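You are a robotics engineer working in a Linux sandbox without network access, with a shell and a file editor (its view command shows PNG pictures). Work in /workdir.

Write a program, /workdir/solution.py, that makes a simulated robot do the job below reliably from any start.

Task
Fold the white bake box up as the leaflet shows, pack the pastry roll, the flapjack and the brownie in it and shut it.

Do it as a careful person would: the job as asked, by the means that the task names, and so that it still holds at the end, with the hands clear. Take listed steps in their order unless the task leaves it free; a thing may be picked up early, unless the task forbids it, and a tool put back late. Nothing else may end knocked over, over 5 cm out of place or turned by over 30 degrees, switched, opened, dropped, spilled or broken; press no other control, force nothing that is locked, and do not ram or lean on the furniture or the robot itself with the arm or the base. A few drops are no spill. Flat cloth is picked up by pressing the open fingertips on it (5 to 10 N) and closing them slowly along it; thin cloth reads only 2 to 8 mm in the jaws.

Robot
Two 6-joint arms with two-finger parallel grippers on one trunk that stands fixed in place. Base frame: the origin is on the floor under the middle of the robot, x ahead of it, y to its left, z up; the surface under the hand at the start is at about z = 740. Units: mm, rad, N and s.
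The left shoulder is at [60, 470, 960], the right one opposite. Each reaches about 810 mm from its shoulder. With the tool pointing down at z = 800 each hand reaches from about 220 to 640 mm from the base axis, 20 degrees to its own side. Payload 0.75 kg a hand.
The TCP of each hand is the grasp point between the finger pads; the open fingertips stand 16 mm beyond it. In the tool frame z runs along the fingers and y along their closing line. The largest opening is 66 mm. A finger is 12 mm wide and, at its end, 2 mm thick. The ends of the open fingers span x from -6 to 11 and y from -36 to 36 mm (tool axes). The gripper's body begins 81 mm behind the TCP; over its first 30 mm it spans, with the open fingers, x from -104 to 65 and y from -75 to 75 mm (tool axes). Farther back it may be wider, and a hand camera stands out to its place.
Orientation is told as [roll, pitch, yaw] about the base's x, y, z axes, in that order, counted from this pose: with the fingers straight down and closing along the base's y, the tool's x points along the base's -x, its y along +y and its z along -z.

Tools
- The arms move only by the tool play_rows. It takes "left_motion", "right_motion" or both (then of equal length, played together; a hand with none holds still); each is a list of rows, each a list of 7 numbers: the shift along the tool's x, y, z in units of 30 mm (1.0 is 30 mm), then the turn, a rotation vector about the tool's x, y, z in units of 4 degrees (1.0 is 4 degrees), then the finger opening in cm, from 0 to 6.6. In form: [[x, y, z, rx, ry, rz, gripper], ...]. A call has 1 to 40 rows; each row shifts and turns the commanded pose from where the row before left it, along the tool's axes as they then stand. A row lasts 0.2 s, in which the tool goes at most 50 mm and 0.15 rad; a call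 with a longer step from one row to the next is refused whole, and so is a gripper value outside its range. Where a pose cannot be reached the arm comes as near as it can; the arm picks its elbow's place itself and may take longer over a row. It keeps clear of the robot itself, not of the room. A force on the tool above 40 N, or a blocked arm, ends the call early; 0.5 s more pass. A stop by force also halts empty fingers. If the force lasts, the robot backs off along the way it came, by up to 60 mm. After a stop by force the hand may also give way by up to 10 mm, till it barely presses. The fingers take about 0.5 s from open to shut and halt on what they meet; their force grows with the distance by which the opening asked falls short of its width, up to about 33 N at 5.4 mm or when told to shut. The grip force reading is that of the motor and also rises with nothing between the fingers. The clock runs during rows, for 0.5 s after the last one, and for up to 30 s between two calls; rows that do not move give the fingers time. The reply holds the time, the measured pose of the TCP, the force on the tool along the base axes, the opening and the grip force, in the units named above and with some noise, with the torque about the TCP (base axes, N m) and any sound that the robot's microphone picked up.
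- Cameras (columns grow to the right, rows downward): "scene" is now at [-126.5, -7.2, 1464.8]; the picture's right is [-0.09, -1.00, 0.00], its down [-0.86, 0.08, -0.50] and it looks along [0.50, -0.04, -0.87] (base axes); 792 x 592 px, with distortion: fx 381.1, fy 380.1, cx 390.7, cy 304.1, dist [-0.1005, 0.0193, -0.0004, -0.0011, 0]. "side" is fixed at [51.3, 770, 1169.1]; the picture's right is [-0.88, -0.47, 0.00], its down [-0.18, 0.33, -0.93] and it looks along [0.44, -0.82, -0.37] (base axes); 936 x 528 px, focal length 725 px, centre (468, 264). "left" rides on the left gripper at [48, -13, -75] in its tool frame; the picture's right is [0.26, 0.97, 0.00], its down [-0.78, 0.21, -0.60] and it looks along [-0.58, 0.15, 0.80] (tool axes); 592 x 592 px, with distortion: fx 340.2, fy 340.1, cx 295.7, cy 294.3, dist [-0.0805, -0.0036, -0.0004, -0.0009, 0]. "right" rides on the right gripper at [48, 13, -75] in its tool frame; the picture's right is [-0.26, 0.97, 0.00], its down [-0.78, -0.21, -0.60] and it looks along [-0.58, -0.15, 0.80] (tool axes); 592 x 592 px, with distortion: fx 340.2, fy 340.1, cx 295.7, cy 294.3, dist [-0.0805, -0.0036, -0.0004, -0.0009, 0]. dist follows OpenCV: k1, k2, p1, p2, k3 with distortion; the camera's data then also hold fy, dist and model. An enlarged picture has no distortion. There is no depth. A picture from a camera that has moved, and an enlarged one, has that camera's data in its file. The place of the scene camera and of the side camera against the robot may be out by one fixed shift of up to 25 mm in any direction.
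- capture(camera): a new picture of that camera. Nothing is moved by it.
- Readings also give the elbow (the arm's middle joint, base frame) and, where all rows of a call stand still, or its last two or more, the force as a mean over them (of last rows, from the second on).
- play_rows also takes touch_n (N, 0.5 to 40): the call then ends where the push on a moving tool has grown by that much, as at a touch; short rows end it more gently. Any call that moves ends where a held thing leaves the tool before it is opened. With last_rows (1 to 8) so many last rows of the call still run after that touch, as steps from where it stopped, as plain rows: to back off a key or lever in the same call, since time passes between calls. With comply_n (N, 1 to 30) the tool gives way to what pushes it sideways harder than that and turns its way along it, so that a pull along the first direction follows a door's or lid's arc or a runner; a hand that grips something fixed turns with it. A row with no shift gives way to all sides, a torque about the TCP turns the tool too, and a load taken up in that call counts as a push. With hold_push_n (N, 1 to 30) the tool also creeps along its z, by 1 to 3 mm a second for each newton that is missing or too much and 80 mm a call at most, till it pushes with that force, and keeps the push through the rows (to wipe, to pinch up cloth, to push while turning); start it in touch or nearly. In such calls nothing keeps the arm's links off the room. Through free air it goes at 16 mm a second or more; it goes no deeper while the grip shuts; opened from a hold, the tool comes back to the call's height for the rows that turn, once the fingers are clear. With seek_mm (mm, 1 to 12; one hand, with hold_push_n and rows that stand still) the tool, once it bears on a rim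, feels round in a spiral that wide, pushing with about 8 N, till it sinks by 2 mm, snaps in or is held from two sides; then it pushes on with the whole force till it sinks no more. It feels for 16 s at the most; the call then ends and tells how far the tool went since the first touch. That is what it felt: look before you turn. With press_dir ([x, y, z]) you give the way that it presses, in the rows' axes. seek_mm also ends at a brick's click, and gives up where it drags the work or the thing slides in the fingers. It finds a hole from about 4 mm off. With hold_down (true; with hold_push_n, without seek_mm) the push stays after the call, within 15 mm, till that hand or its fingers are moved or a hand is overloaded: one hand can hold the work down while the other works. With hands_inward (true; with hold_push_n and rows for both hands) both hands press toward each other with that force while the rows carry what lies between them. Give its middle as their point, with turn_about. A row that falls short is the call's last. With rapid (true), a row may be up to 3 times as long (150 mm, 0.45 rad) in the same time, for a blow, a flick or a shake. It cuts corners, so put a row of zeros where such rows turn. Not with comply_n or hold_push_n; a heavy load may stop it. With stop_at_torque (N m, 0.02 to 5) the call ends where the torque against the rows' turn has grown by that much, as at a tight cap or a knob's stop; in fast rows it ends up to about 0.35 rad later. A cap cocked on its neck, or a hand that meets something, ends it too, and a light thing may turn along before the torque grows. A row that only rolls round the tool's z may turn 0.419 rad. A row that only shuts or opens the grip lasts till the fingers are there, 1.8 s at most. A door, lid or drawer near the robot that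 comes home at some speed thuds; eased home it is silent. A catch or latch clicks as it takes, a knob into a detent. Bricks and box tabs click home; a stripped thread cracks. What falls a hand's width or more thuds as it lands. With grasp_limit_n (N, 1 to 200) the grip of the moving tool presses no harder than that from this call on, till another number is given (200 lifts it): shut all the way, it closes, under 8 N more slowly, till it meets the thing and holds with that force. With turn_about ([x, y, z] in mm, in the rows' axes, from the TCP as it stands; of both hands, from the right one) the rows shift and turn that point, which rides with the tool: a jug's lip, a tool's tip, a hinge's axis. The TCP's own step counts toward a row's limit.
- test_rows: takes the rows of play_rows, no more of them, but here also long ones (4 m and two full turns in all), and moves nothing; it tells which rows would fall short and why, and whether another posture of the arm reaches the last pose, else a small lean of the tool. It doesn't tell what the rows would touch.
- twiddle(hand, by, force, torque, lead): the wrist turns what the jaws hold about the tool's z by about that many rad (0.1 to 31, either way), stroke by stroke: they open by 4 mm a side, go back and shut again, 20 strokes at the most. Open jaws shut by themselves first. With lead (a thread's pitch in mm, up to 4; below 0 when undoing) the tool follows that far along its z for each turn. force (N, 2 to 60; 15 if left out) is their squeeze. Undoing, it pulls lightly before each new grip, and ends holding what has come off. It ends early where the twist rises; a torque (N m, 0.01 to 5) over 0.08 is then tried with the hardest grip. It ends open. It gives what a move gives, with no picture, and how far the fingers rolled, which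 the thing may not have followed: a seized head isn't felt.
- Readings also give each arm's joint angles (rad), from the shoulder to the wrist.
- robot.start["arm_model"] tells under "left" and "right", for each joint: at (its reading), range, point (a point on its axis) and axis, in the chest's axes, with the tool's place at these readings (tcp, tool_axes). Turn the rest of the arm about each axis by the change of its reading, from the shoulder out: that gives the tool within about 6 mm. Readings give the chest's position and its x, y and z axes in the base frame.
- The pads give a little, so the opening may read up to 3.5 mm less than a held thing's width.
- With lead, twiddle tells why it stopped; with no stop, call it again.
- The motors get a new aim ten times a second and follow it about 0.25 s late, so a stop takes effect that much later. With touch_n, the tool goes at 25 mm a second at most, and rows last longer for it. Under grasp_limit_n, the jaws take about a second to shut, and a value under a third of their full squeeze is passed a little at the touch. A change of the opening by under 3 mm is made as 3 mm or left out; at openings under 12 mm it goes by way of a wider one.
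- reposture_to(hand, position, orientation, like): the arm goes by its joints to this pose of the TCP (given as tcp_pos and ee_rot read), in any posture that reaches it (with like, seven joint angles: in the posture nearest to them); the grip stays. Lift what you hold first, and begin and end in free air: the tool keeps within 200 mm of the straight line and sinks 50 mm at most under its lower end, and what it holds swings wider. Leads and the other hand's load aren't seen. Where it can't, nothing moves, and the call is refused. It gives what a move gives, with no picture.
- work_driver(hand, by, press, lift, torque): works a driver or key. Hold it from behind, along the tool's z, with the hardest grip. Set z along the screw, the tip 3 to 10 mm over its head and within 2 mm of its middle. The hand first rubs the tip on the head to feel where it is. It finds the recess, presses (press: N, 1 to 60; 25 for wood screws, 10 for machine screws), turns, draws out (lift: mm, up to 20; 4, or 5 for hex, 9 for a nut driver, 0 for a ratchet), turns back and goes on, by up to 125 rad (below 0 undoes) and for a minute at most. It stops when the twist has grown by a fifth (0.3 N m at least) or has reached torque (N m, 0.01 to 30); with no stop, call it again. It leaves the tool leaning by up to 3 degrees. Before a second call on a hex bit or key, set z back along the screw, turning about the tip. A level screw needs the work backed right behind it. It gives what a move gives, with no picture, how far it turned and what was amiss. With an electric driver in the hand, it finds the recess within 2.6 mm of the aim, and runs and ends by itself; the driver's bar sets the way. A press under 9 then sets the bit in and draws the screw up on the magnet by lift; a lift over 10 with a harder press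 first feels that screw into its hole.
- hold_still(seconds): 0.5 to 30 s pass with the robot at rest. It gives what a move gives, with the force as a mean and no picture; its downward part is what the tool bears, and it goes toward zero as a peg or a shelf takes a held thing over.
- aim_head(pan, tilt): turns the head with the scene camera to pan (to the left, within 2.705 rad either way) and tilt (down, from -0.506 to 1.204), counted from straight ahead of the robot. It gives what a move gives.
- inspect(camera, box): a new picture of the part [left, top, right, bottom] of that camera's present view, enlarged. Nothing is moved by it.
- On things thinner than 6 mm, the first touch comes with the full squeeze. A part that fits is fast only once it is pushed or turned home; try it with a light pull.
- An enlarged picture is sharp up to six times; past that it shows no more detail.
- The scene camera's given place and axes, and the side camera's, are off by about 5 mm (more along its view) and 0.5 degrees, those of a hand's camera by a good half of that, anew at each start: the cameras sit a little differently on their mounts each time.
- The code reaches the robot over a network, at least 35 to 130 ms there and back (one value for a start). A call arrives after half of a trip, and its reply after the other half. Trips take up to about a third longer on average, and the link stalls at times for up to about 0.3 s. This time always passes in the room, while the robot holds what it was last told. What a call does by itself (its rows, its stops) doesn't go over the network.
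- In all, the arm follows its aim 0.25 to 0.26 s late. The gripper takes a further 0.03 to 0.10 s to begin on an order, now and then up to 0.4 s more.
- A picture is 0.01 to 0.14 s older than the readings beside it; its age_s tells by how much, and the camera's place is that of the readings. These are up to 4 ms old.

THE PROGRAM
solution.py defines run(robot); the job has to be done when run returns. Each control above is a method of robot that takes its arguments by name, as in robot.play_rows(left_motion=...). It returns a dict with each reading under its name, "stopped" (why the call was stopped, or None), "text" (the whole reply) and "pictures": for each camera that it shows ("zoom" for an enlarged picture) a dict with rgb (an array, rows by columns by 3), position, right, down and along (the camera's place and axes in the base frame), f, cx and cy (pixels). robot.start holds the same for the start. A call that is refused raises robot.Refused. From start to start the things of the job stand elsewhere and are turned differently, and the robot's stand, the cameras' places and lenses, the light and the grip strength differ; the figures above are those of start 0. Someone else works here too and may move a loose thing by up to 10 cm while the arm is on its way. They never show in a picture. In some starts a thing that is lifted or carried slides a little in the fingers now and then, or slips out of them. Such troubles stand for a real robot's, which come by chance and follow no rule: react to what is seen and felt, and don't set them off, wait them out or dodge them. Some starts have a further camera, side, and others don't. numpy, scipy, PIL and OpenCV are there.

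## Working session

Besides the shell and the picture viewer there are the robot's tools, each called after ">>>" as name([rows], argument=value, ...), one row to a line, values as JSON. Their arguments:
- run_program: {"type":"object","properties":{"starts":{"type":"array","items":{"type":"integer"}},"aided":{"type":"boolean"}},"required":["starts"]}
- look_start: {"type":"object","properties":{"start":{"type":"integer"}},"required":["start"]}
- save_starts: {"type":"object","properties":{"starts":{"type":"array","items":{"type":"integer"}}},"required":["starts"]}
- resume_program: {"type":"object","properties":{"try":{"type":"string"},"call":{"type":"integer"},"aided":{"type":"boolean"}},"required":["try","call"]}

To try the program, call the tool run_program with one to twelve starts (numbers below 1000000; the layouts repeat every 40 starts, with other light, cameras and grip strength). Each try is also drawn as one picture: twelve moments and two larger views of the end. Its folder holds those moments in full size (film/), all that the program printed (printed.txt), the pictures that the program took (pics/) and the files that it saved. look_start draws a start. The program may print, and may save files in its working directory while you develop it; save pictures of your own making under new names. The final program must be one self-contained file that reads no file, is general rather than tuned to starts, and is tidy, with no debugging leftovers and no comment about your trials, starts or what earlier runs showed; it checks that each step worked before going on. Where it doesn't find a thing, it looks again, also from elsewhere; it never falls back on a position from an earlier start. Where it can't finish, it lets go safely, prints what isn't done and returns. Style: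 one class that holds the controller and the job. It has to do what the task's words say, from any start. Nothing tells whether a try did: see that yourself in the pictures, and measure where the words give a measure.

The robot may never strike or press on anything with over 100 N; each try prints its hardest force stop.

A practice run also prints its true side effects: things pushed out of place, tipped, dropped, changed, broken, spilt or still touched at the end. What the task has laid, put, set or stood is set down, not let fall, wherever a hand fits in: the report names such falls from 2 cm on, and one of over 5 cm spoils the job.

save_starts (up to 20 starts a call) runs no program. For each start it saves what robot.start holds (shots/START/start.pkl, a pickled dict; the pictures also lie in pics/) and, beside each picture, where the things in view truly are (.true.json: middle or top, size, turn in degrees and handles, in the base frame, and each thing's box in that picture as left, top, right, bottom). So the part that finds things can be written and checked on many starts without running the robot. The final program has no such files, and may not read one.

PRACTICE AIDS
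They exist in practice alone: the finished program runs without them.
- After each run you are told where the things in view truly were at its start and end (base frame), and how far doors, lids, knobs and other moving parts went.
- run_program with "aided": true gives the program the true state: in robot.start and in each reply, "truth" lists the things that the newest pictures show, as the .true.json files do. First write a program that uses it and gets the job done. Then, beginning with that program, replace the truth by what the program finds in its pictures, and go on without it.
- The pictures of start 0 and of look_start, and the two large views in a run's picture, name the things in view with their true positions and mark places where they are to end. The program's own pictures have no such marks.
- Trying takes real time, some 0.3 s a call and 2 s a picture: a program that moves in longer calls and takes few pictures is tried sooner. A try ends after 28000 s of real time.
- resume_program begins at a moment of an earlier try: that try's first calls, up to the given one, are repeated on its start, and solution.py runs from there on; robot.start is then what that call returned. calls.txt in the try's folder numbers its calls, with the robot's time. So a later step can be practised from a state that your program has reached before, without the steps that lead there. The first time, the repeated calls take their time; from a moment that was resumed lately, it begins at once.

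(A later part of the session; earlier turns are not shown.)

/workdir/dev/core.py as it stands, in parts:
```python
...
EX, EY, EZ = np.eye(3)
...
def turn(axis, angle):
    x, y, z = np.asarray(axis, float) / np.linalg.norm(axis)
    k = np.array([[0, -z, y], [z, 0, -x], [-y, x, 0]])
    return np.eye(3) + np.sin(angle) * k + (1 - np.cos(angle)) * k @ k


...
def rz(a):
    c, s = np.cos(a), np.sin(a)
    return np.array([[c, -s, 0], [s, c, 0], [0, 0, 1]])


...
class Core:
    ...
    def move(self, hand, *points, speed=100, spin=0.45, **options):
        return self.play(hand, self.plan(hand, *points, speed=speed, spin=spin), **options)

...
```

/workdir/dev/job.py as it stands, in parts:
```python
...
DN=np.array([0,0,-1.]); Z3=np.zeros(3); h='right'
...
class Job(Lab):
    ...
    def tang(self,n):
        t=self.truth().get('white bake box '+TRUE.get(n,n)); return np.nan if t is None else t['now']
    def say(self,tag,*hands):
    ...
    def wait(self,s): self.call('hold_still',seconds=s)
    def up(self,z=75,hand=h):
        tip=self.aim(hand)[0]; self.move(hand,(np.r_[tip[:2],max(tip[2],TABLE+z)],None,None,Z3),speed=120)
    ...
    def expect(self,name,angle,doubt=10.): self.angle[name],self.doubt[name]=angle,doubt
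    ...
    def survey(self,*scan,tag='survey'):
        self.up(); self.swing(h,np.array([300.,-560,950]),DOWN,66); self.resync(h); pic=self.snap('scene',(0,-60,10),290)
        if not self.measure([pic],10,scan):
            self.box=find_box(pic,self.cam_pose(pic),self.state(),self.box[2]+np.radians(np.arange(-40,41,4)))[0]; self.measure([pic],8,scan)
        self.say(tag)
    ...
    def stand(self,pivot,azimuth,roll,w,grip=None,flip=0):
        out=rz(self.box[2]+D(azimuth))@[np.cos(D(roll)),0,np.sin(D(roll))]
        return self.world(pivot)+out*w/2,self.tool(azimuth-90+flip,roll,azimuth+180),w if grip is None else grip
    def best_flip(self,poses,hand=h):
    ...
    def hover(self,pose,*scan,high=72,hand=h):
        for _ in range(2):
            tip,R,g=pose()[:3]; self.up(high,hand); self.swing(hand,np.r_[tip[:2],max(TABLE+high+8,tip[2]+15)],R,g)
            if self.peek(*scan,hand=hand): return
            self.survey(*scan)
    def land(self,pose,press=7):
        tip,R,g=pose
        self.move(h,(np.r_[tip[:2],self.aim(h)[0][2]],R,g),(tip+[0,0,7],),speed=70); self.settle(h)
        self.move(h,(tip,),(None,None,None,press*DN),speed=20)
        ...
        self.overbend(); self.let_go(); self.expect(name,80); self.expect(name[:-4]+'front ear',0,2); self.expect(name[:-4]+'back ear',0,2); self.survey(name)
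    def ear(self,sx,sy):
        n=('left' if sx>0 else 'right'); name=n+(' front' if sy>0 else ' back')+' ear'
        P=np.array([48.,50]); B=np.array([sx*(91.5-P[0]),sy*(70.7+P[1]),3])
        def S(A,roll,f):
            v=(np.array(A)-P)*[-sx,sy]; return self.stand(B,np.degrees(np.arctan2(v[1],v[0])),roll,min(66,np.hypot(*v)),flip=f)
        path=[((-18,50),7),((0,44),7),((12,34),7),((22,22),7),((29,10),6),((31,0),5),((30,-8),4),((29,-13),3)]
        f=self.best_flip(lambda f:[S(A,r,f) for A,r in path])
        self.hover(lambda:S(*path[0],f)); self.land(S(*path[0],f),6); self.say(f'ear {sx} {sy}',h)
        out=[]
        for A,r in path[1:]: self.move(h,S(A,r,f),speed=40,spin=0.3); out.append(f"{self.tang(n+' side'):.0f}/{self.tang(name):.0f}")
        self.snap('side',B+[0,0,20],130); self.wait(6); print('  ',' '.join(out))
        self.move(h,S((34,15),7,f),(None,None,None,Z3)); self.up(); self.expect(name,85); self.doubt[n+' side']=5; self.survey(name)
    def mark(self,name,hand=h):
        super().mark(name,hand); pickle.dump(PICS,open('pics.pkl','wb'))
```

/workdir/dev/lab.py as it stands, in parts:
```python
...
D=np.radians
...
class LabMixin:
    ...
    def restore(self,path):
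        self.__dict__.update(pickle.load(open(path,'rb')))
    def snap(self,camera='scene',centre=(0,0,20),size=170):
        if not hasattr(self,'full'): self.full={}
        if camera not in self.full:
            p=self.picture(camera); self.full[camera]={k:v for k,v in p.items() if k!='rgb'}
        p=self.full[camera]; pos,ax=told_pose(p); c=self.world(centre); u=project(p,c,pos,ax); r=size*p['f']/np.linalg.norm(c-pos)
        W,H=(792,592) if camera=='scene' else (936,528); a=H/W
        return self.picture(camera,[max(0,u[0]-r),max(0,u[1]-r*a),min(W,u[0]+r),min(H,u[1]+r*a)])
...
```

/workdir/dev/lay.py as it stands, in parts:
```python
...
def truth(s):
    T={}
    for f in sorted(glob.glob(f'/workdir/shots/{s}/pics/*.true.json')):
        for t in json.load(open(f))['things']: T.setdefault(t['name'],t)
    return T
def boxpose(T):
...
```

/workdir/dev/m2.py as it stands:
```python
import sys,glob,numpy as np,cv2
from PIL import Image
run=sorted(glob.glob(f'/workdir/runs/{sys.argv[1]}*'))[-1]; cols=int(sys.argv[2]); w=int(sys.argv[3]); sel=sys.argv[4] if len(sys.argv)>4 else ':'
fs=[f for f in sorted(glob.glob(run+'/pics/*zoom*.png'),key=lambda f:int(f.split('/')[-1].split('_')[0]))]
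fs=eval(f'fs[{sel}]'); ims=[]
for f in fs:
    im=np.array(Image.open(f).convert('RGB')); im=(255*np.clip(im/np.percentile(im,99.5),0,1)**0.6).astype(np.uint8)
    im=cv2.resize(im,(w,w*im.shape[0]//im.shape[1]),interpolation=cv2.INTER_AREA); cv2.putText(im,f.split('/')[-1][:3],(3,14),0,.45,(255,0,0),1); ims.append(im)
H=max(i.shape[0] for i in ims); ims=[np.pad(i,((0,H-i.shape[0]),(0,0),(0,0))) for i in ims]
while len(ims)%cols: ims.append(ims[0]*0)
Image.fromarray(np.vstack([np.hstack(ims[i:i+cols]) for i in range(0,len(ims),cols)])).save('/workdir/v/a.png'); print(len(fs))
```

View /workdir/v/leaf.png

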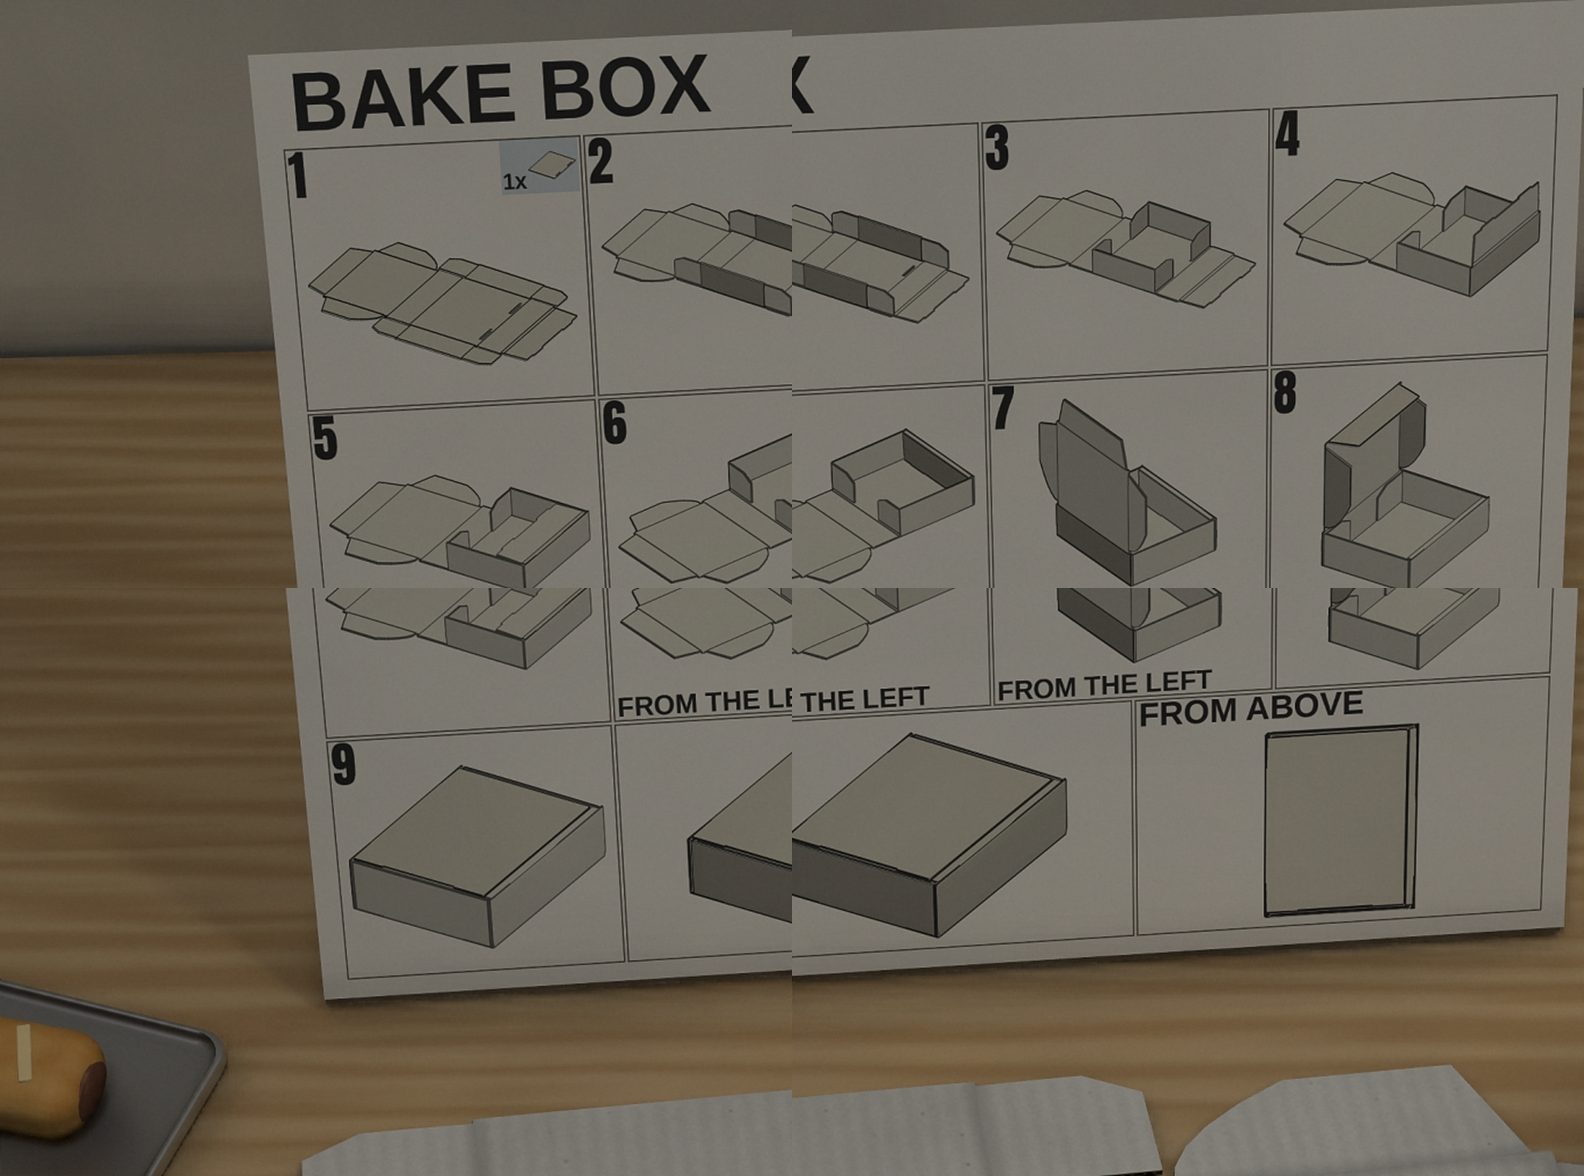

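View /workdir/v/a.png

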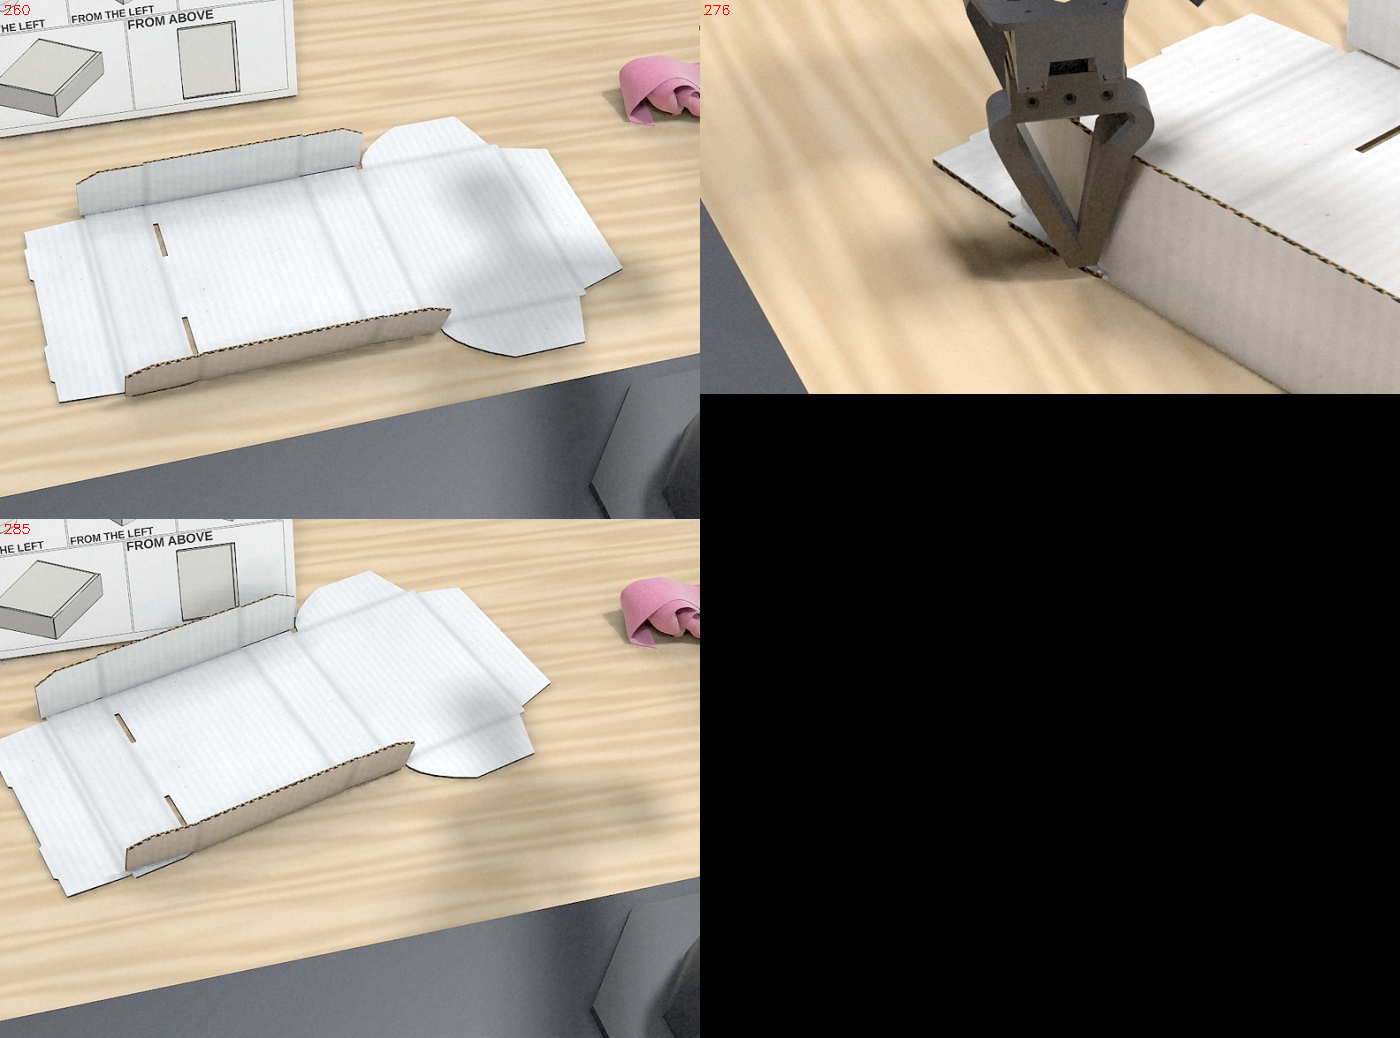

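```bash
cd /workdir; python - <<'E'
s=open('dev/job.py').read()
a=s.index('    def ear(self'); b=s.index('    def mark(')
s=s[:a]+'''    def ear(self,sx,sy,phase,N=11,hold=8):
        n=('left' if sx>0 else 'right'); name=n+(' front' if sy>0 else ' back')+' ear'
        P,path=[((44,-8),[(-30,66,0),(-45,55,0),(-60,42,0),(-72,30,0),(-84,19,0),(-92,11,0)]),
                ((22,-41),[(-78,66,8),(-92,54,12),(-104,42,15),(-112,30,15),(-118,20,15),(-122,12,15)])][phase]
        B=np.array([sx*(91.5-P[0]),sy*(70.7+P[1]),3])
        def S(az,w,pitch,f):
            v=-np.array([np.cos(D(az)),np.sin(D(az))])*[-sx,sy]; a=np.degrees(np.arctan2(v[1],v[0]))
            tip,R,g=self.stand(B+EZ*5*np.sin(D(pitch)),a,min(15,np.degrees(np.arcsin(5/w))),w,flip=f)
            axis=rz(self.box[2])@[*v,0]
            return tip,turn(axis,-sx*sy*D(pitch))@R,g
        f=self.best_flip(lambda f:[S(*p,f) for p in path])
        self.hover(lambda:S(*path[0],f)); self.land(S(*path[0],f),8); self.say(f'ear {sx} {sy} {phase}',h)
        out=[]; self.move(h,(None,None,None,N*DN))
        for p in path[1:]: self.move(h,S(*p,f),speed=40,spin=0.3); out.append(f"{self.tang(n+' side'):.0f}/{self.tang(name):.0f}")
        self.say(' '.join(out),h); self.snap('side',B+[0,0,20],130); self.wait(hold)
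        self.move(h,S(*path[3],f),(*S(*path[1],f),4*DN),speed=60); self.up(); self.say('rest')
        self.expect(name,self.tang(name),5); self.doubt[n+' side']=5; self.survey()
'''+s[b:]
open('dev/job.py','w').write(s)
E
cat > solution.py <<'E'
import sys; sys.path.insert(0,'/workdir/dev')
from job import *
def run(robot):
    j=Job(robot); j.restore('/workdir/runs/026_start16/b.pkl')
    j.survey()
    for sx,sy in ((-1,1),(1,1)):
        j.ear(sx,sy,0); j.ear(sx,sy,1)
    j.mark('c')
E
python - <<'E'
import sys; sys.path.insert(0,'/workdir/dev')
from core import *
# sign check of the pitch: the hand should lean inward
for sx,sy in ((1,1),(-1,1),(1,-1),(-1,-1)):
    v=-np.array([0,-1.])*[-sx,sy]; print(sx,sy,(turn([*v,0],-sx*sy*0.26)@[0,0,1]).round(2))
E
```

```text
1 1 [-0.26  0.    0.97]
-1 1 [0.26 0.   0.97]
1 -1 [-0.26  0.    0.97]
-1 -1 [0.26 0.   0.97]
```

>>> resume_program(try="026_start16", call=222, aided=true)

```text
start 16: the program ran to its end; ended at 728 s after 103 calls; force stops 3, the hardest at 53 N; side effects: none; picture: runs/027_start16/film.png
truly, at the start (base frame, mm): white bake box middle [400.0, -53.0, 741.0], turned -178.0 degrees; pastry roll middle [580.0, 286.0, 758.0], turned -76.0 degrees; white bake box inside top [400.0, -55.0, 743.0], turned -178.0 degrees; flapjack middle [506.0, 273.0, 755.0], turned -85.0 degrees; brownie middle [429.0, 260.0, 756.0], turned -72.0 degrees; white bake box right side middle [283.0, -56.0, 741.0], turned to 0.0 degrees (shut 90.0, open 0.0); white bake box back wall middle [403.0, -153.0, 741.0], turned to -0.0 degrees (shut 90.0, open 0.0); white bake box right back ear middle [286.0, -156.0, 741.0], turned to 0.0 degrees (shut 90.0, open 0.0); white bake box front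 wall middle [397.0, 47.0, 741.0], turned to -0.0 degrees (shut 90.0, open 0.0); white bake box right front ear middle [280.0, 43.0, 741.0], turned to -0.0 degrees (shut 90.0, open 0.0); white bake box wall top middle [396.0, 75.0, 741.0], turned to -0.0 degrees (shut 90.0, open 0.0); white bake box left side middle [517.0, -50.0, 741.0], turned to 0.0 degrees (shut 90.0, open 0.0); white bake box inner wall middle [396.0, 104.0, 741.0], turned to -0.0 degrees (shut 90.0, open 0.0); baking sheet middle [506.0, 273.0, 744.0], turned -80.0 degrees; white bake box left back ear middle [520.0, -149.0, 741.0], turned to 0.0 degrees (shut 90.0, open 0.0); white bake box lid middle [405.0, -247.0, 741.0], turned to 0.0 degrees (shut 90.0, open 0.0)
truly, at the end (base frame, mm): white bake box middle [352.0, -234.0, 741.0], turned 131.0 degrees; pastry roll middle [580.0, 286.0, 758.0], turned -76.0 degrees; white bake box inside top [351.0, -236.0, 743.0], turned 131.0 degrees; flapjack middle [506.0, 273.0, 755.0], turned -85.0 degrees; brownie middle [429.0, 260.0, 756.0], turned -72.0 degrees; white bake box left lid wing middle [272.0, -444.0, 742.0], turned to 0.6 degrees (shut 90.0, open 0.0); white bake box left back ear middle [341.0, -373.0, 766.0], turned to -0.9 degrees (shut 90.0, open 0.0); orange t-shirt middle [534.0, 604.0, 775.0], its own corners (two of the hem, then the upper outer ends) [[594.0, 628.0, 741.0], [543.0, 581.0, 741.0], [428.0, 615.0, 741.0], [510.0, 643.0, 741.0]], the middle of its top edge [518.0, 625.0, 817.0], 17% lying open; white bake box lid flap middle [137.0, -420.0, 742.0], turned to 0.1 degrees (shut 90.0, open 0.0); white bake box lid middle [205.0, -361.0, 741.0], turned to -0.0 degrees (shut 90.0, open 0.0); lens cloth middle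 [487.0, -726.0, 756.0], its own corners [[459.0, -652.0, 741.0], [467.0, -733.0, 741.0], [551.0, -842.0, 741.0], [429.0, -752.0, 741.0]], 24% lying open; baking sheet middle [506.0, 273.0, 744.0], turned -80.0 degrees; white bake box left side middle [416.0, -308.0, 767.0], turned to 78.2 degrees (shut 90.0, open 0.0); white bake box back wall middle [277.0, -300.0, 741.0], turned to 0.0 degrees (shut 90.0, open 0.0); white bake box right lid wing middle [134.0, -283.0, 742.0], turned to 0.6 degrees (shut 90.0, open 0.0); white bake box right back ear middle [214.0, -225.0, 766.0], turned to -0.9 degrees (shut 90.0, open 0.0)
truly, parts that move: white bake box right side turns from 90 (shut) to 0 (open) degrees: 0 at the start, 0 to 140.5 on the way, 77.5 at the end; white bake box back wall turns from 90 (shut) to 0 (open) degrees: -0 at the start, -1.8 to 1.2 on the way, 0 at the end; white bake box right back ear turns from 90 (shut) to 0 (open) degrees: 0 at the start, -9.1 to 0.2 on the way, -0.9 at the end; white bake box front wall turns from 90 (shut) to 0 (open) degrees: -0 at the start, -6.5 to 1.1 on the way, 0 at the end; white bake box right front ear turns from 90 (shut) to 0 (open) degrees: -0 at the start, -8.8 to 49.2 on the way, 20.5 at the end; white bake box wall top turns from 90 (shut) to 0 (open) degrees: -0 at the start, -0 to 3 on the way, 0.5 at the end; white bake box left side turns from 90 (shut) to 0 (open) degrees: 0 at the start, 0 to 141.6 on the way, 78.2 at the end; white bake box inner wall turns from 90 (shut) to 0 (open) degrees: -0 at the start, -0 to 0.8 on the way, 0.2 at the end
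 t1 err 1,39,17.5 fr-3(0) to2 LS83 LFE-1 LBE-1 RS95(83) RFE46(-1) RBE-1 | tip [-50.  69.   7.] e [-3.  1.  2.] w17 g21
[245] rest: box 378,-273,-16 t0 err -1,40,17.2 to1 LS83 LFE-1 LBE-1 RS83 RFE26(-1)
  poor fit 250 24 376
[250] survey: box 378,-273,-16 t0 err -1,-0,0.4 LS83 LBE-1 RSnan(84) RFEnan(27)
  <255> stops so far: 1, the hardest at 42 N
  <255> stopped in row 6 (right hand): the force on the tool passed its limit at 42 N (the readings are from after the stop); the commanded pose is now the measured one
STOPPED stopped in row 6 (right hand): the force on the tool passed its limit at 42 N (the reading
STOPPED stopped in row 7 (right hand): the force on the tool passed its limit at 53 N (the reading
[258] ear -1 1 1: box 383,-264,-15 t1 err -6,-10,-0.5 LS83 LFE-1 LBE-1 RS95(83) RFE16(27) | tip [-68.  73.  43.] e [0. 0. 0.] w66 g0
STOPPED stopped in row 4 (right hand): the force on the tool passed its limit at 40 N (the reading
[265] 98/17 83/20 83/20 82/20 81/20: box 384,-264,-15 t0 err -8,-10,-0.4 to1 LS83 LFE-1 LBE-1 RS81 RFE20(27) | tip [-67.  35.   7.] e [-0. -0.  1.] w12 g0
[269] rest: box 385,-263,-15 t0 err -8,-11,-0.5 to1 LS83 LFE-1 LBE-1 RS78(83) RFE20(27)
[274] survey: box 385,-263,-15 t0 err -0,-0,0.2 LSnan(82) LBE-1 RS78 RFEnan(21)
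[283] ear 1 1 0: box 384,-263,-15 t0 err 1,-0,-0.1 to1 LS82 LFE2 LBE-1 RS78 RFE20 | tip [76. 77.  5.] e [ 0. -2. -1.] w66 g0
  <289> stopped in row 3 (right hand): the held thing left the tool; the commanded pose is now the measured one
STOPPED stopped in row 3 (right hand): the held thing left the tool; the commanded pose is now the
  <290> stopped (right hand): the held thing left the tool; the commanded pose is now the measured one
[291] 94/17 93/47 92/69 92/86 91/87: box 379,-271,-16 t0 err 6,9,0.8 LS91(83) LFE87(-1) LBE-1 RS78 RFE20 | tip [46. 67.  4.] e [-1. -1. -1.] w11 g0
[295] rest: box 367,-226,-48 t10 err 18,-37,32.7 fr-6(0) ba-2 LS84 LFE48(-1) LBE-1 RS78 RFE20
  poor fit 300 8 359
[300] survey: box 358,-229,-49 t0 err -0,-1,0.4 LS83 LFEnan(47) RSnan(78) RFEnan(20)
[309] ear 1 1 1: box 358,-230,-49 t0 err 0,0,0.4 LS84 LFE51(47) RS78 RFE20 | tip [76. 62.  5.] e [ 0.  0. -1.] w66 g0
[315] 85/78 85/98 84/113 82/131 80/139: box 354,-232,-49 t0 err 4,2,0.1 LS80(83) LFE139(47) RS78 RFE20 | tip [64. 33.  5.] e [-3. -1. -1.] w11 g0
[319] rest: box 352,-234,-49 t0 err 6,5,0.5 LS78(83) LFE82(47) RS78 RFE20
[324] survey: box 352,-234,-49 t0 err 0,-1,0.1 LS78 LFEnan(82) RSnan(78) RFEnan(20)
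saved c at call 325
```

```bash
cd /workdir; head -8 runs/027_start16/printed.txt | cut -c1-250; python dev/m2.py 027 3 520 
```

```text
  <223> right joints allow a turn about the tool's z of: [3.316, -2.618]
  <226> 2.74 times; it has an f, cx and cy of its own
[226] survey: box 377,-231,1 t0 err -0,-0,0.1 LSnan(83) LBE-1 RS82 RBE-1
  <230> taken
[235] ear -1 1 0: box 378,-231,1 t0 err -1,-2,0.5 LS83 LFE-1 LBE-1 RS82 RFE2(-1) RBE-1 | tip [-76.  80.   4.] e [ 0.  1. -1.] w66 g0
[241] 98/13 100/22 102/26 95/34 95/46: box 376,-272,-16 t1 err 1,39,17.5 fr-3(0) to2 LS83 LFE-1 LBE-1 RS95(83) RFE46(-1) RBE-1 | tip [-50.  69.   7.] e [-3.  1.  2.] w17 g21
[245] rest: box 378,-273,-16 t0 err -1,40,17.2 to1 LS83 LFE-1 LBE-1 RS83 RFE26(-1)
  poor fit 250 24 376
9
```

View /workdir/v/a.png

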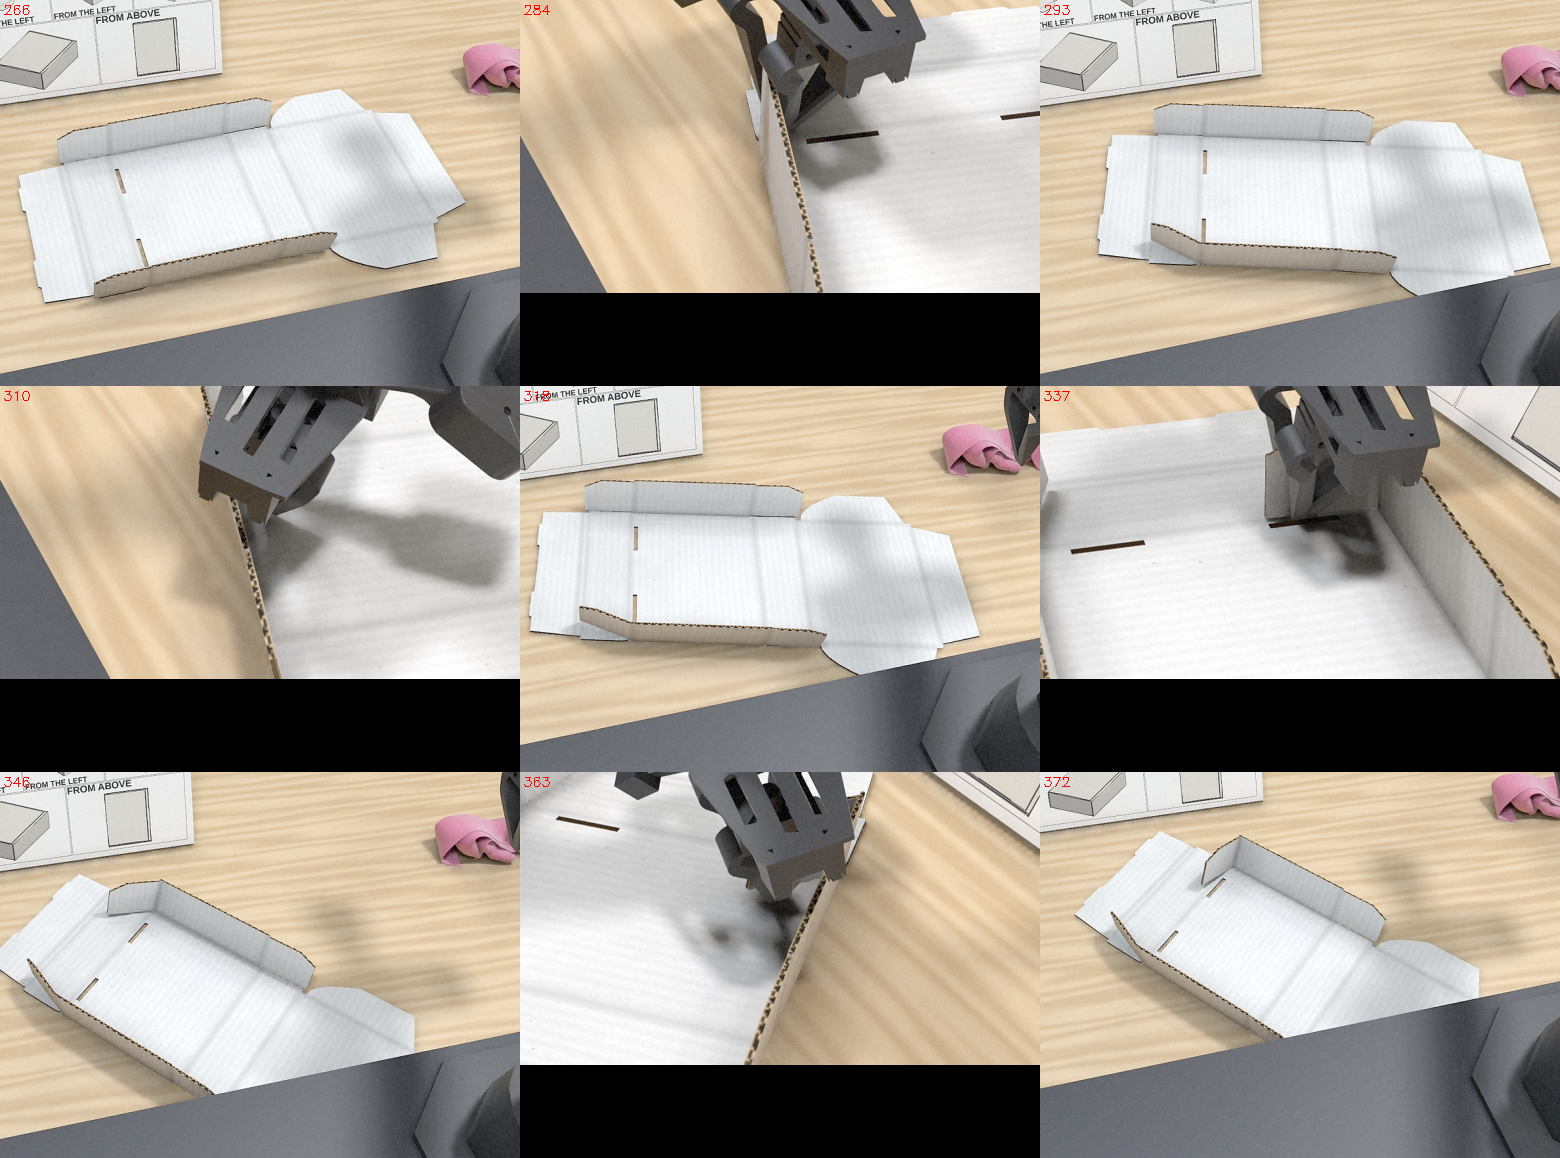

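```bash
cd /workdir; cat runs/011_start16/solution.py; cut -c1-220 runs/011_start16/printed.txt | head -40; python - <<'E'
import sys; sys.path.insert(0,'/workdir/dev')
from lay import *
for s in range(40):
    T=truth(s); b=boxpose(T); t=T['baking sheet']; c=np.array(t['centre']); a=np.radians(t['yaw']); sz=t['size']
    cs=np.array([c[:2]+rz(a)[:2,:2]@[i*sz[0]/2,j*sz[1]/2] for i in(-1,1) for j in (-1,1)])
    lo=cs[cs[:,1].argsort()[:2]]
    oth=[(n[:14],[int(x) for x in v.get('centre',[0,0])[:2]]) for n,v in T.items() if 'bake box' not in n and n not in('baking sheet','pastry roll','flapjack','brownie')]
    print(s,b[:2].round(),round(np.degrees(b[2])),'tray',c[:2].round(),lo.round().tolist(),oth)
E
```

```text
import sys; sys.path.insert(0,'/workdir/dev')
from lab import *
def run(robot):
    j=Lab(robot); j.restore('/workdir/runs/009_start16/end.pkl')
    W=j.world; dn=np.array([0,0,-1.]); Z=np.zeros(3); h='right'; Y=-45
    def ang(): return j.truth()['white bake box right side']['now']
    def sync(): j.box=j.true_box()+[-1.3,-1,0]
    def pt(roll,w,z=0,g=None,d=10):
        R=j.tool(90,roll,0); a=rz(j.box[2])@[-np.cos(D(roll)),0,np.sin(D(roll))]
        return W([-91.5+d,Y,3+z])+a*w/2,R,w if g is None else g
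    def op(): return j.last['right_opening']
    for n in range(4):
        sync(); a=ang(); w0=min(66,51*max(0,np.cos(D(a)))+24); d=10 if a<50 else 6
        j.move(h,pt(-2,w0,60,d=d),pt(-2,w0,5,d=d)); j.settle(h); j.move(h,pt(-2,w0,d=d),(None,None,None,5*dn),speed=20); j.say('down',h)
        j.move(h,pt(-2,w0-10,g=0,d=d),grasp_limit_n=4); j.move(h,pt(-2,op()-1,g=0,d=d)); j.say('sq',h)
        for r in (10,20,30,40,50):
            w=op()
            try: j.move(h,pt(r,max(3,w-2),g=0,d=d if w>10 else 1.5),spin=0.25); j.say(f'roll{r}',h)
            except RuntimeError as e: print(e); r-=10; break
        j.snap('side',(-100,Y,25),70); w=op()
        if w<10:
            j.move(h,(*pt(15,3,g=0,d=1.5),Z),spin=0.25); j.say('back',h); j.move(h,(None,None,40),grasp_limit_n=200); j.move(h,(j.aim(h)[0]+[0,0,60],)); j.say('free'); break
        j.move(h,(None,None,None,Z),pt(r,w,6,g=0,d=d)); j.move(h,(None,None,min(66,w+20)),grasp_limit_n=200); j.say('open',h); j.move(h,pt(0,66,60)); j.say('free',h)
    j.mark('a')
    # left holds on the front wall, right folds the side flat
    sync(); l='left'; R=j.tool(0,25,120)@rz(D(60))
    R=turn([-np.sin(D(120)),np.cos(D(120)),0],D(25))@rz(D(-60))@DOWN
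    j.swing(l,W([0,110,60]),R,0); j.move(l,(W([0,110,7]),)); j.settle(l); j.move(l,(W([0,110,3]),),(None,None,None,6*dn),speed=20); j.say('hold',l)
    def arc(a,r=40):
        u=np.array([-np.cos(D(a)),0,np.sin(D(a))]); n=np.array([-np.sin(D(a)),0,-np.cos(D(a))])
        return (W([-91.5,Y,1.5]+u*r+n*3),)
    for top in (120,140,160,180):
        sync(); a=ang(); j.move(h,(j.aim(h)[0]*[1,1,0]+[0,0,810],j.tool(90),0),(arc(a-25)[0]*[1,1,0]+[-15,0,810],),(arc(a-25)[0]+[-15,0,0],))
        for b in np.r_[np.arange(100,top,20),top]:
            j.move(h,*[arc(x) for x in np.linspace(a,b,5)[1:]],speed=50); a=b; j.say(f'sweep{b}',h)
        if top==180:
            j.move(h,(None,None,None,6*dn)); j.say('press',h); j.snap('side',(-80,Y,15),70); j.move(h,(None,None,None,Z))
        j.move(h,*[arc(x) for x in np.linspace(a,60,7)[1:]],speed=80); j.say('rest')
    j.call('hold_still',seconds=20); j.say('20s'); j.snap('side',(-80,0,25),140); j.mark('b')
[139] down: box [400, -52, 741] -178 t0 R23 | r tip [-114.7  -44.9    0.3] e [-0.2  0.1 -1.6] w66 g0
[141] sq: box [399, -52, 741] -178 t0 R23 | r tip [-109.3  -44.8    0.6] e [-1.6  0.2 -1.5] w52 g10
[142] roll10: box [400, -52, 741] -178 t0 R37 | r tip [-108.2  -43.9    6.6] e [-2.3  1.1 -0.7] w50 g2
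[143] roll20: box [400, -52, 741] -178 t0 R48 | r tip [-106.4  -44.    10.7] e [-2.3  1.  -0.5] w49 g2
[144] roll30: box [400, -52, 741] -178 t0 R60 | r tip [-103.6  -43.8   14.5] e [-1.8  1.2 -0.3] w48 g2
[145] roll40: box [400, -51, 741] -178 t0 R71 | r tip [-100.4  -43.2   18. ] e [-1.5  1.8  0.3] w46 g2
[146] roll50: box [400, -51, 741] -178 t0 R82 | r tip [-97.  -43.3  20.2] e [-1.5  1.7  0.5] w44 g2
STOPPED stopped in row 3 (right hand): the held thing left the tool; the commanded pose is now the measured one
[150] open: box [411, -51, 741] -179 t0 R40 | r tip [-98.  -43.8  27.3] e [-1.8 -0.   1.3] w62 g0
[151] free: box [411, -51, 741] -179 t0 R40 | r tip [-114.4  -44.4   62.5] e [ 0.1  0.6 -0.5] w64 g0
[157] down: box [411, -51, 741] -179 t0 R40 | r tip [-114.2  -45.4    0.7] e [-1.2 -0.4 -1.2] w64 g0
[159] sq: box [407, -51, 741] -179 t0 R41 | r tip [-107.4  -46.3    1.1] e [-0.1 -1.3 -1. ] w43 g3
[160] roll10: box [407, -51, 741] -179 t0 R60 | r tip [-105.3  -46.4    4.9] e [-3.7 -1.4 -1.6] w36 g3
[161] roll20: box [407, -51, 741] -179 t0 R79 | r tip [-102.   -46.     7.3] e [-4.6 -1.  -1.5] w28 g2
[162] roll30: box [409, -52, 741] -179 t0 R100 | r tip [-96.9 -45.8   6.6] e [-4.3 -0.8 -2.8] w15 g2
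[163] roll40: box [409, -52, 741] -178 t0 R124 | r tip [-91.1 -46.2   3.6] e [-4.7 -1.2 -3.6] w3 g6
[164] roll50: box [409, -53, 741] -179 t0 R133 | r tip [-90.9 -46.3   3.7] e [ 0.1 -1.3 -0.4] w3 g3
[166] back: box [411, -50, 742] -179 t0 R98 | r tip [-90.4 -43.3   5.9] e [1.  1.7 2.5] w4 g4
[168] free: box [415, -50, 741] -179 t0 R73
saved a at call 169
[177] hold: box [416, -51, 742] -180 t0 R73 | l tip [  1.5 109.7   5.9] e [ 1.5 -0.3  2.9] w0 g23
[179] sweep100: box [416, -51, 742] -180 t0 R95 | r tip [-91.2 -45.9  41.7] e [-3.7 -0.9  0.3] w0 g23
[180] sweep120: box [416, -51, 741] -180 t0 R111 | r tip [-77.5 -45.5  39.3] e [-3.4 -0.5  1.6] w0 g23
[181] rest: box [416, -51, 741] -180 t0 R73
[183] sweep100: box [416, -51, 741] -180 t0 R94 | r tip [-92.5 -45.5  40.5] e [-5.  -0.5 -0.9] w0 g23
[184] sweep120: box [416, -51, 741] -180 t0 R110 | r tip [-78.2 -45.7  38.1] e [-4.1 -0.7  0.5] w0 g23
[185] sweep140: box [416, -51, 741] -180 t0 R129 | r tip [-67.1 -45.1  31. ] e [-4.3 -0.1  1.5] w0 g23
[186] rest: box [416, -51, 741] -180 t0 R74
[188] sweep100: box [416, -51, 741] -180 t0 R94 | r tip [-91.9 -46.1  41.3] e [-4.4 -1.1 -0.1] w0 g23
[189] sweep120: box [416, -51, 741] -180 t0 R110 | r tip [-77.9 -45.9  39.1] e [-3.8 -0.9  1.5] w0 g22
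[190] sweep140: box [416, -51, 741] -180 t0 R131 | r tip [-66.2 -46.5  30.1] e [-3.4 -1.5  0.6] w0 g23
[191] sweep160: box [417, -50, 741] -179 t0 R141 RF-6 RB-6 | r tip [-59.8 -45.2  25.5] e [-4.9 -0.2  7.5] w0 g23
[192] rest: box [417, -50, 741] -179 t0 R78
[194] sweep100: box [417, -50, 741] -179 t0 R96 | r tip [-91.2 -47.   41.6] e [-3.6 -2.   0.2] w0 g23
[195] sweep120: box [417, -50, 741] -179 t0 R112 | r tip [-77.4 -46.9  37.3] e [-3.3 -1.9 -0.3] w0 g22
[196] sweep140: box [417, -50, 741] -179 t0 R130 | r tip [-67.1 -47.1  30.6] e [-4.3 -2.1  1.1] w0 g23
[197] sweep160: box [419, -49, 741] -179 t0 R140 RF-6 RB-5 | r tip [-60.1 -45.5  25.4] e [-5.1 -0.5  7.4] w0 g23
STOPPED stopped in row 4 (right hand): the force on the tool passed its limit at 40 N (the readings are from after the stop); the commanded pose is now the measured one
[199] sweep180: box [420, -48, 741] -178 t0 R144 RF-17 RB-17 | r tip [-57.4 -44.9  23.6] e [0. 0. 0.] w0 g22
[200] press: box [420, -48, 741] -178 t0 R143 RF-17 RB-17 | r tip [-57.8 -45.   23.5] e [-0.4 -0.1 -0.1] w0 g23
0 [388. -37.] 4 tray [474. 248.] [[564.0, 130.0], [329.0, 216.0]] [('orange t-shirt', [534, 554])]
1 [ 410. -187.] 3 tray [451. 197.] [[490.0, 54.0], [597.0, 173.0]] []Traceback (most recent call last):
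  File "<stdin>", line 4, in <module>
KeyError: 'baking sheet'
```

```bash
cd /workdir; grep -l "ear" runs/0*/solution.py | head -20; cat runs/012_start16/solution.py; cut -c1-200 runs/012_start16/printed.txt | head -30; python - <<'E'
import sys; sys.path.insert(0,'/workdir/dev')
from lay import *
for s in range(40):
    T=truth(s); b=boxpose(T)
    if 'baking sheet' not in T: print(s,b[:2].round(),round(np.degrees(b[2])),[n for n in T if 'bake box' not in n]); continue
    t=T['baking sheet']; c=np.array(t['centre']); a=np.radians(t['yaw']); sz=t['size']
    cs=np.array([c[:2]+rz(a)[:2,:2]@[i*sz[0]/2,j*sz[1]/2] for i in(-1,1) for j in (-1,1)])
    lo=cs[cs[:,1].argsort()[:2]].astype(int)
    print(s,*b[:2].astype(int),round(np.degrees(b[2])),'tray',*c[:2].astype(int),'|',*lo.ravel())
E
```

```text
runs/012_start16/solution.py
runs/013_start16/solution.py
runs/014_start16/solution.py
runs/015_start16/solution.py
runs/016_start16/solution.py
runs/023_start16/solution.py
runs/026_start16/solution.py
runs/027_start16/solution.py
import sys; sys.path.insert(0,'/workdir/dev')
from lab import *
def run(robot):
    j=Lab(robot); j.restore('/workdir/runs/011_start16/b.pkl')
    W=j.world; dn=np.array([0,0,-1.]); Z=np.zeros(3); h='right'; l='left'
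    def ang(n): return j.truth()['white bake box '+n]['now']
    def sync(): j.box=j.true_box()+[-1.3,-1,0]
    def up(z=830): j.move(h,(j.aim(h)[0]*[1,1,0]+[0,0,z],))
    def ear(b,sy,z=0,g=None,r=38,y0=-90):
        a=D(ang('right side')); u=np.array([-np.cos(a),0,np.sin(a)]); n=np.array([np.sin(a),0,np.cos(a)])
        e=np.cos(D(b))*np.array([0,sy,0])+np.sin(D(b))*n
        return W(np.array([-91.5,sy*70.7,1.5+z])+u*34+e*r),j.tool(y0-sy*b),g
    sync(); up()
    for top,wait in ((60,0),(90,0),(90,20),(130,0),(165,0),(165,10)):
        sync(); a=ang('right back ear'); j.swing(h,*ear(a,-1,50,20)); j.move(h,ear(a,-1,0,20)); j.move(h,(None,None,0),grasp_limit_n=5)
        j.move(h,*[ear(b,-1) for b in np.linspace(a,top,9)[1:]]); j.say(f'ear{top}')
        if wait: j.call('hold_still',seconds=wait); j.say('held')
        j.move(h,*[ear(b,-1) for b in np.linspace(top,top*.6,5)[1:]]); j.move(h,(None,None,16),grasp_limit_n=200); up(); j.say('rest')
    j.move(l,(None,None,None,Z),(W([0,110,90]),)); j.park(l); sync()
    a=ang('right front ear'); j.swing(h,*ear(a,1,50,20,y0=90)); j.move(h,ear(a,1,0,20,y0=90)); j.move(h,(None,None,0),grasp_limit_n=5)
    for b in (15,30,50,70,90,120,150):
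        j.move(h,*[ear(x,1,y0=90) for x in np.linspace(a,b,3)[1:]]); a=b; j.say(f'free ear{b}')
    j.move(h,*[ear(b,1,y0=90) for b in np.linspace(150,100,5)[1:]]); j.move(h,(None,None,16),grasp_limit_n=200); up(); j.say('rest')
    j.snap('side',(-80,0,25),140); sync()
    j.swing(h,W([-70,0,90]),j.tool(90),0); j.move(h,(W([-70,0,42]),))
    for x in (-100,-105,-110,-115,-125,-135): j.move(h,(W([x,0,42]),),speed=30); j.say(f'push{x}')
    j.move(h,(W([-70,0,42]),)); up(); j.say('rest'); j.mark('c')
[211] ear60: box [414, -46, 743] -177 t1 R87 B-1 RF-4 RB55
[214] rest: box [418, -42, 742] -175 t0 R84 RF-4 RB26
[218] ear90: box [416, -45, 742] -175 t0 R89 RF-4 RB89
[221] rest: box [417, -43, 742] -175 t0 R84 RF-4 RB44
[225] ear90: box [415, -45, 742] -175 t0 R86 RF-4 RB89
[226] held: box [415, -45, 741] -175 t0 R86 RF-4 RB91
[229] rest: box [416, -44, 742] -175 t0 R84 RF-4 RB53
[233] ear130: box [414, -44, 742] -175 t0 R84 RF-4 RB128
[236] rest: box [415, -43, 742] -174 t0 R84 RF-4 RB65
[240] ear165: box [411, -40, 742] -172 t0 R88 RF-4 RB161
[243] rest: box [410, -40, 742] -172 t0 R84 RF-4 RB84
[247] ear165: box [408, -40, 742] -172 t0 R88 RF-4 RB163
[248] held: box [408, -40, 742] -172 t0 R87 RF-4 RB163
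[251] rest: box [408, -39, 742] -172 t0 R84 RF-4 RB98
[258] free ear15: box [404, -40, 742] -172 t1 R90 F1 B-1 RF14 LF1 RB98
[259] free ear30: box [392, -57, 742] 177 t1 R90 F1 B-1 RF19 LF1 RB98
[260] free ear50: box [353, -87, 742] 151 t1 R91 F1 B-1 RF13 LF1 RB98
[261] free ear70: box [334, -93, 742] 142 t0 R90 F1 B-1 RF23 LF1 RB98
[262] free ear90: box [284, -95, 742] 117 t0 R90 F1 RF19 LF1 RB98
[263] free ear120: box [284, -94, 742] 117 t1 R90 F1 B-1 RF47 LF1 RB98
[264] free ear150: box [285, -94, 742] 117 t0 R91 F1 B-1 RF78 LF1 RB98
[267] rest: box [284, -95, 742] 118 t0 R84 RF33 LF1 RB98
[271] push-100: box [285, -94, 742] 118 t0 R78 RF33 LF1 RB98
[272] push-105: box [288, -87, 742] 121 t0 R78 RF33 LF1 RB98
[273] push-110: box [291, -80, 742] 125 t0 R77 RF33 LF1 RB98
[274] push-115: box [295, -72, 741] 128 t0 R75 RF33 LF1 RB98
[275] push-125: box [300, -53, 741] 136 t0 R74 RF33 RB98
[276] push-135: box [302, -39, 741] 141 t0 R73 RF33 RB98
[278] rest: box [302, -38, 742] 141 t0 R73 RF33 RB98
saved c at call 279
0 388 -37 4 tray 474 248 | 564 130 329 215
1 410 -187 3 tray 451 197 | 490 53 597 172
2 [ 417. -145.] 5 ['pastry roll', 'flapjack', 'brownie']
3 443 -195 -156 tray 496 262 | 553 125 395 152
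4 480 -137 7 tray 500 169 | 405 54 643 131
5 401 -108 -20 tray 369 180 | 268 70 510 135
6 416 -115 16 tray 396 252 | 497 144 255 204
7 436 -78 -27 tray 422 235 | 331 117 566 202
8 390 -115 -40 tray 392 274 | 467 145 244 259
9 421 -256 -23 tray 448 180 | 480 35 330 89
10 397 -114 -26 tray 524 218 | 484 75 637 121
11 403 -85 -2 tray 433 260 | 421 112 562 187
12 448 -120 22 tray 396 188 | 501 83 257 135
13 [ 437. -146.] 19 ['pastry roll', 'flapjack', 'brownie']
14 [ 412. -156.] -13 ['pastry roll', 'flapjack', 'brownie']
15 395 -102 -5 tray 487 256 | 562 128 402 133
16 399 -53 2 tray 506 273 | 396 172 642 215
17 505 -278 13 tray 426 130 | 485 -5 327 19
18 404 -265 -34 tray 458 109 | 378 -16 605 89
19 395 -193 1 tray 376 139 | 375 -9 240 77
20 393 -145 -4 tray 501 270 | 471 124 356 235
21 460 -171 -3 tray 433 167 | 413 19 558 87
22 451 -207 3 tray 414 129 | 354 -6 512 18
23 436 -331 -34 tray 400 111 | 350 -28 252 97
24 451 -47 -17 tray 394 313 | 286 210 531 258
25 [ 492. -261.] 27 ['pastry roll', 'flapjack', 'brownie']
26 441 -84 -35 tray 459 218 | 366 101 603 183
27 490 -186 -5 tray 377 80 | 267 -20 513 22
28 401 -119 1 tray 424 329 | 492 197 275 322
29 395 -161 -23 tray 430 145 | 507 18 282 127
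30 400 -302 -8 tray 396 99 | 468 -30 248 87
31 430 -188 8 tray 320 212 | 354 67 203 119
32 396 -248 -5 tray 377 115 | 424 -25 269 13
33 392 -229 13 tray 433 122 | 444 -25 303 49
34 435 -117 14 tray 535 177 | 410 96 660 97
35 463 -83 -7 tray 542 254 | 551 105 411 183
36 404 -119 -15 tray 460 217 | 499 74 346 120
37 444 -158 10 tray 497 272 | 428 140 645 265
38 389 -33 -18 tray 436 322 | 472 178 581 295
39 422 -260 -27 tray 318 114 | 253 -19 412 0
```

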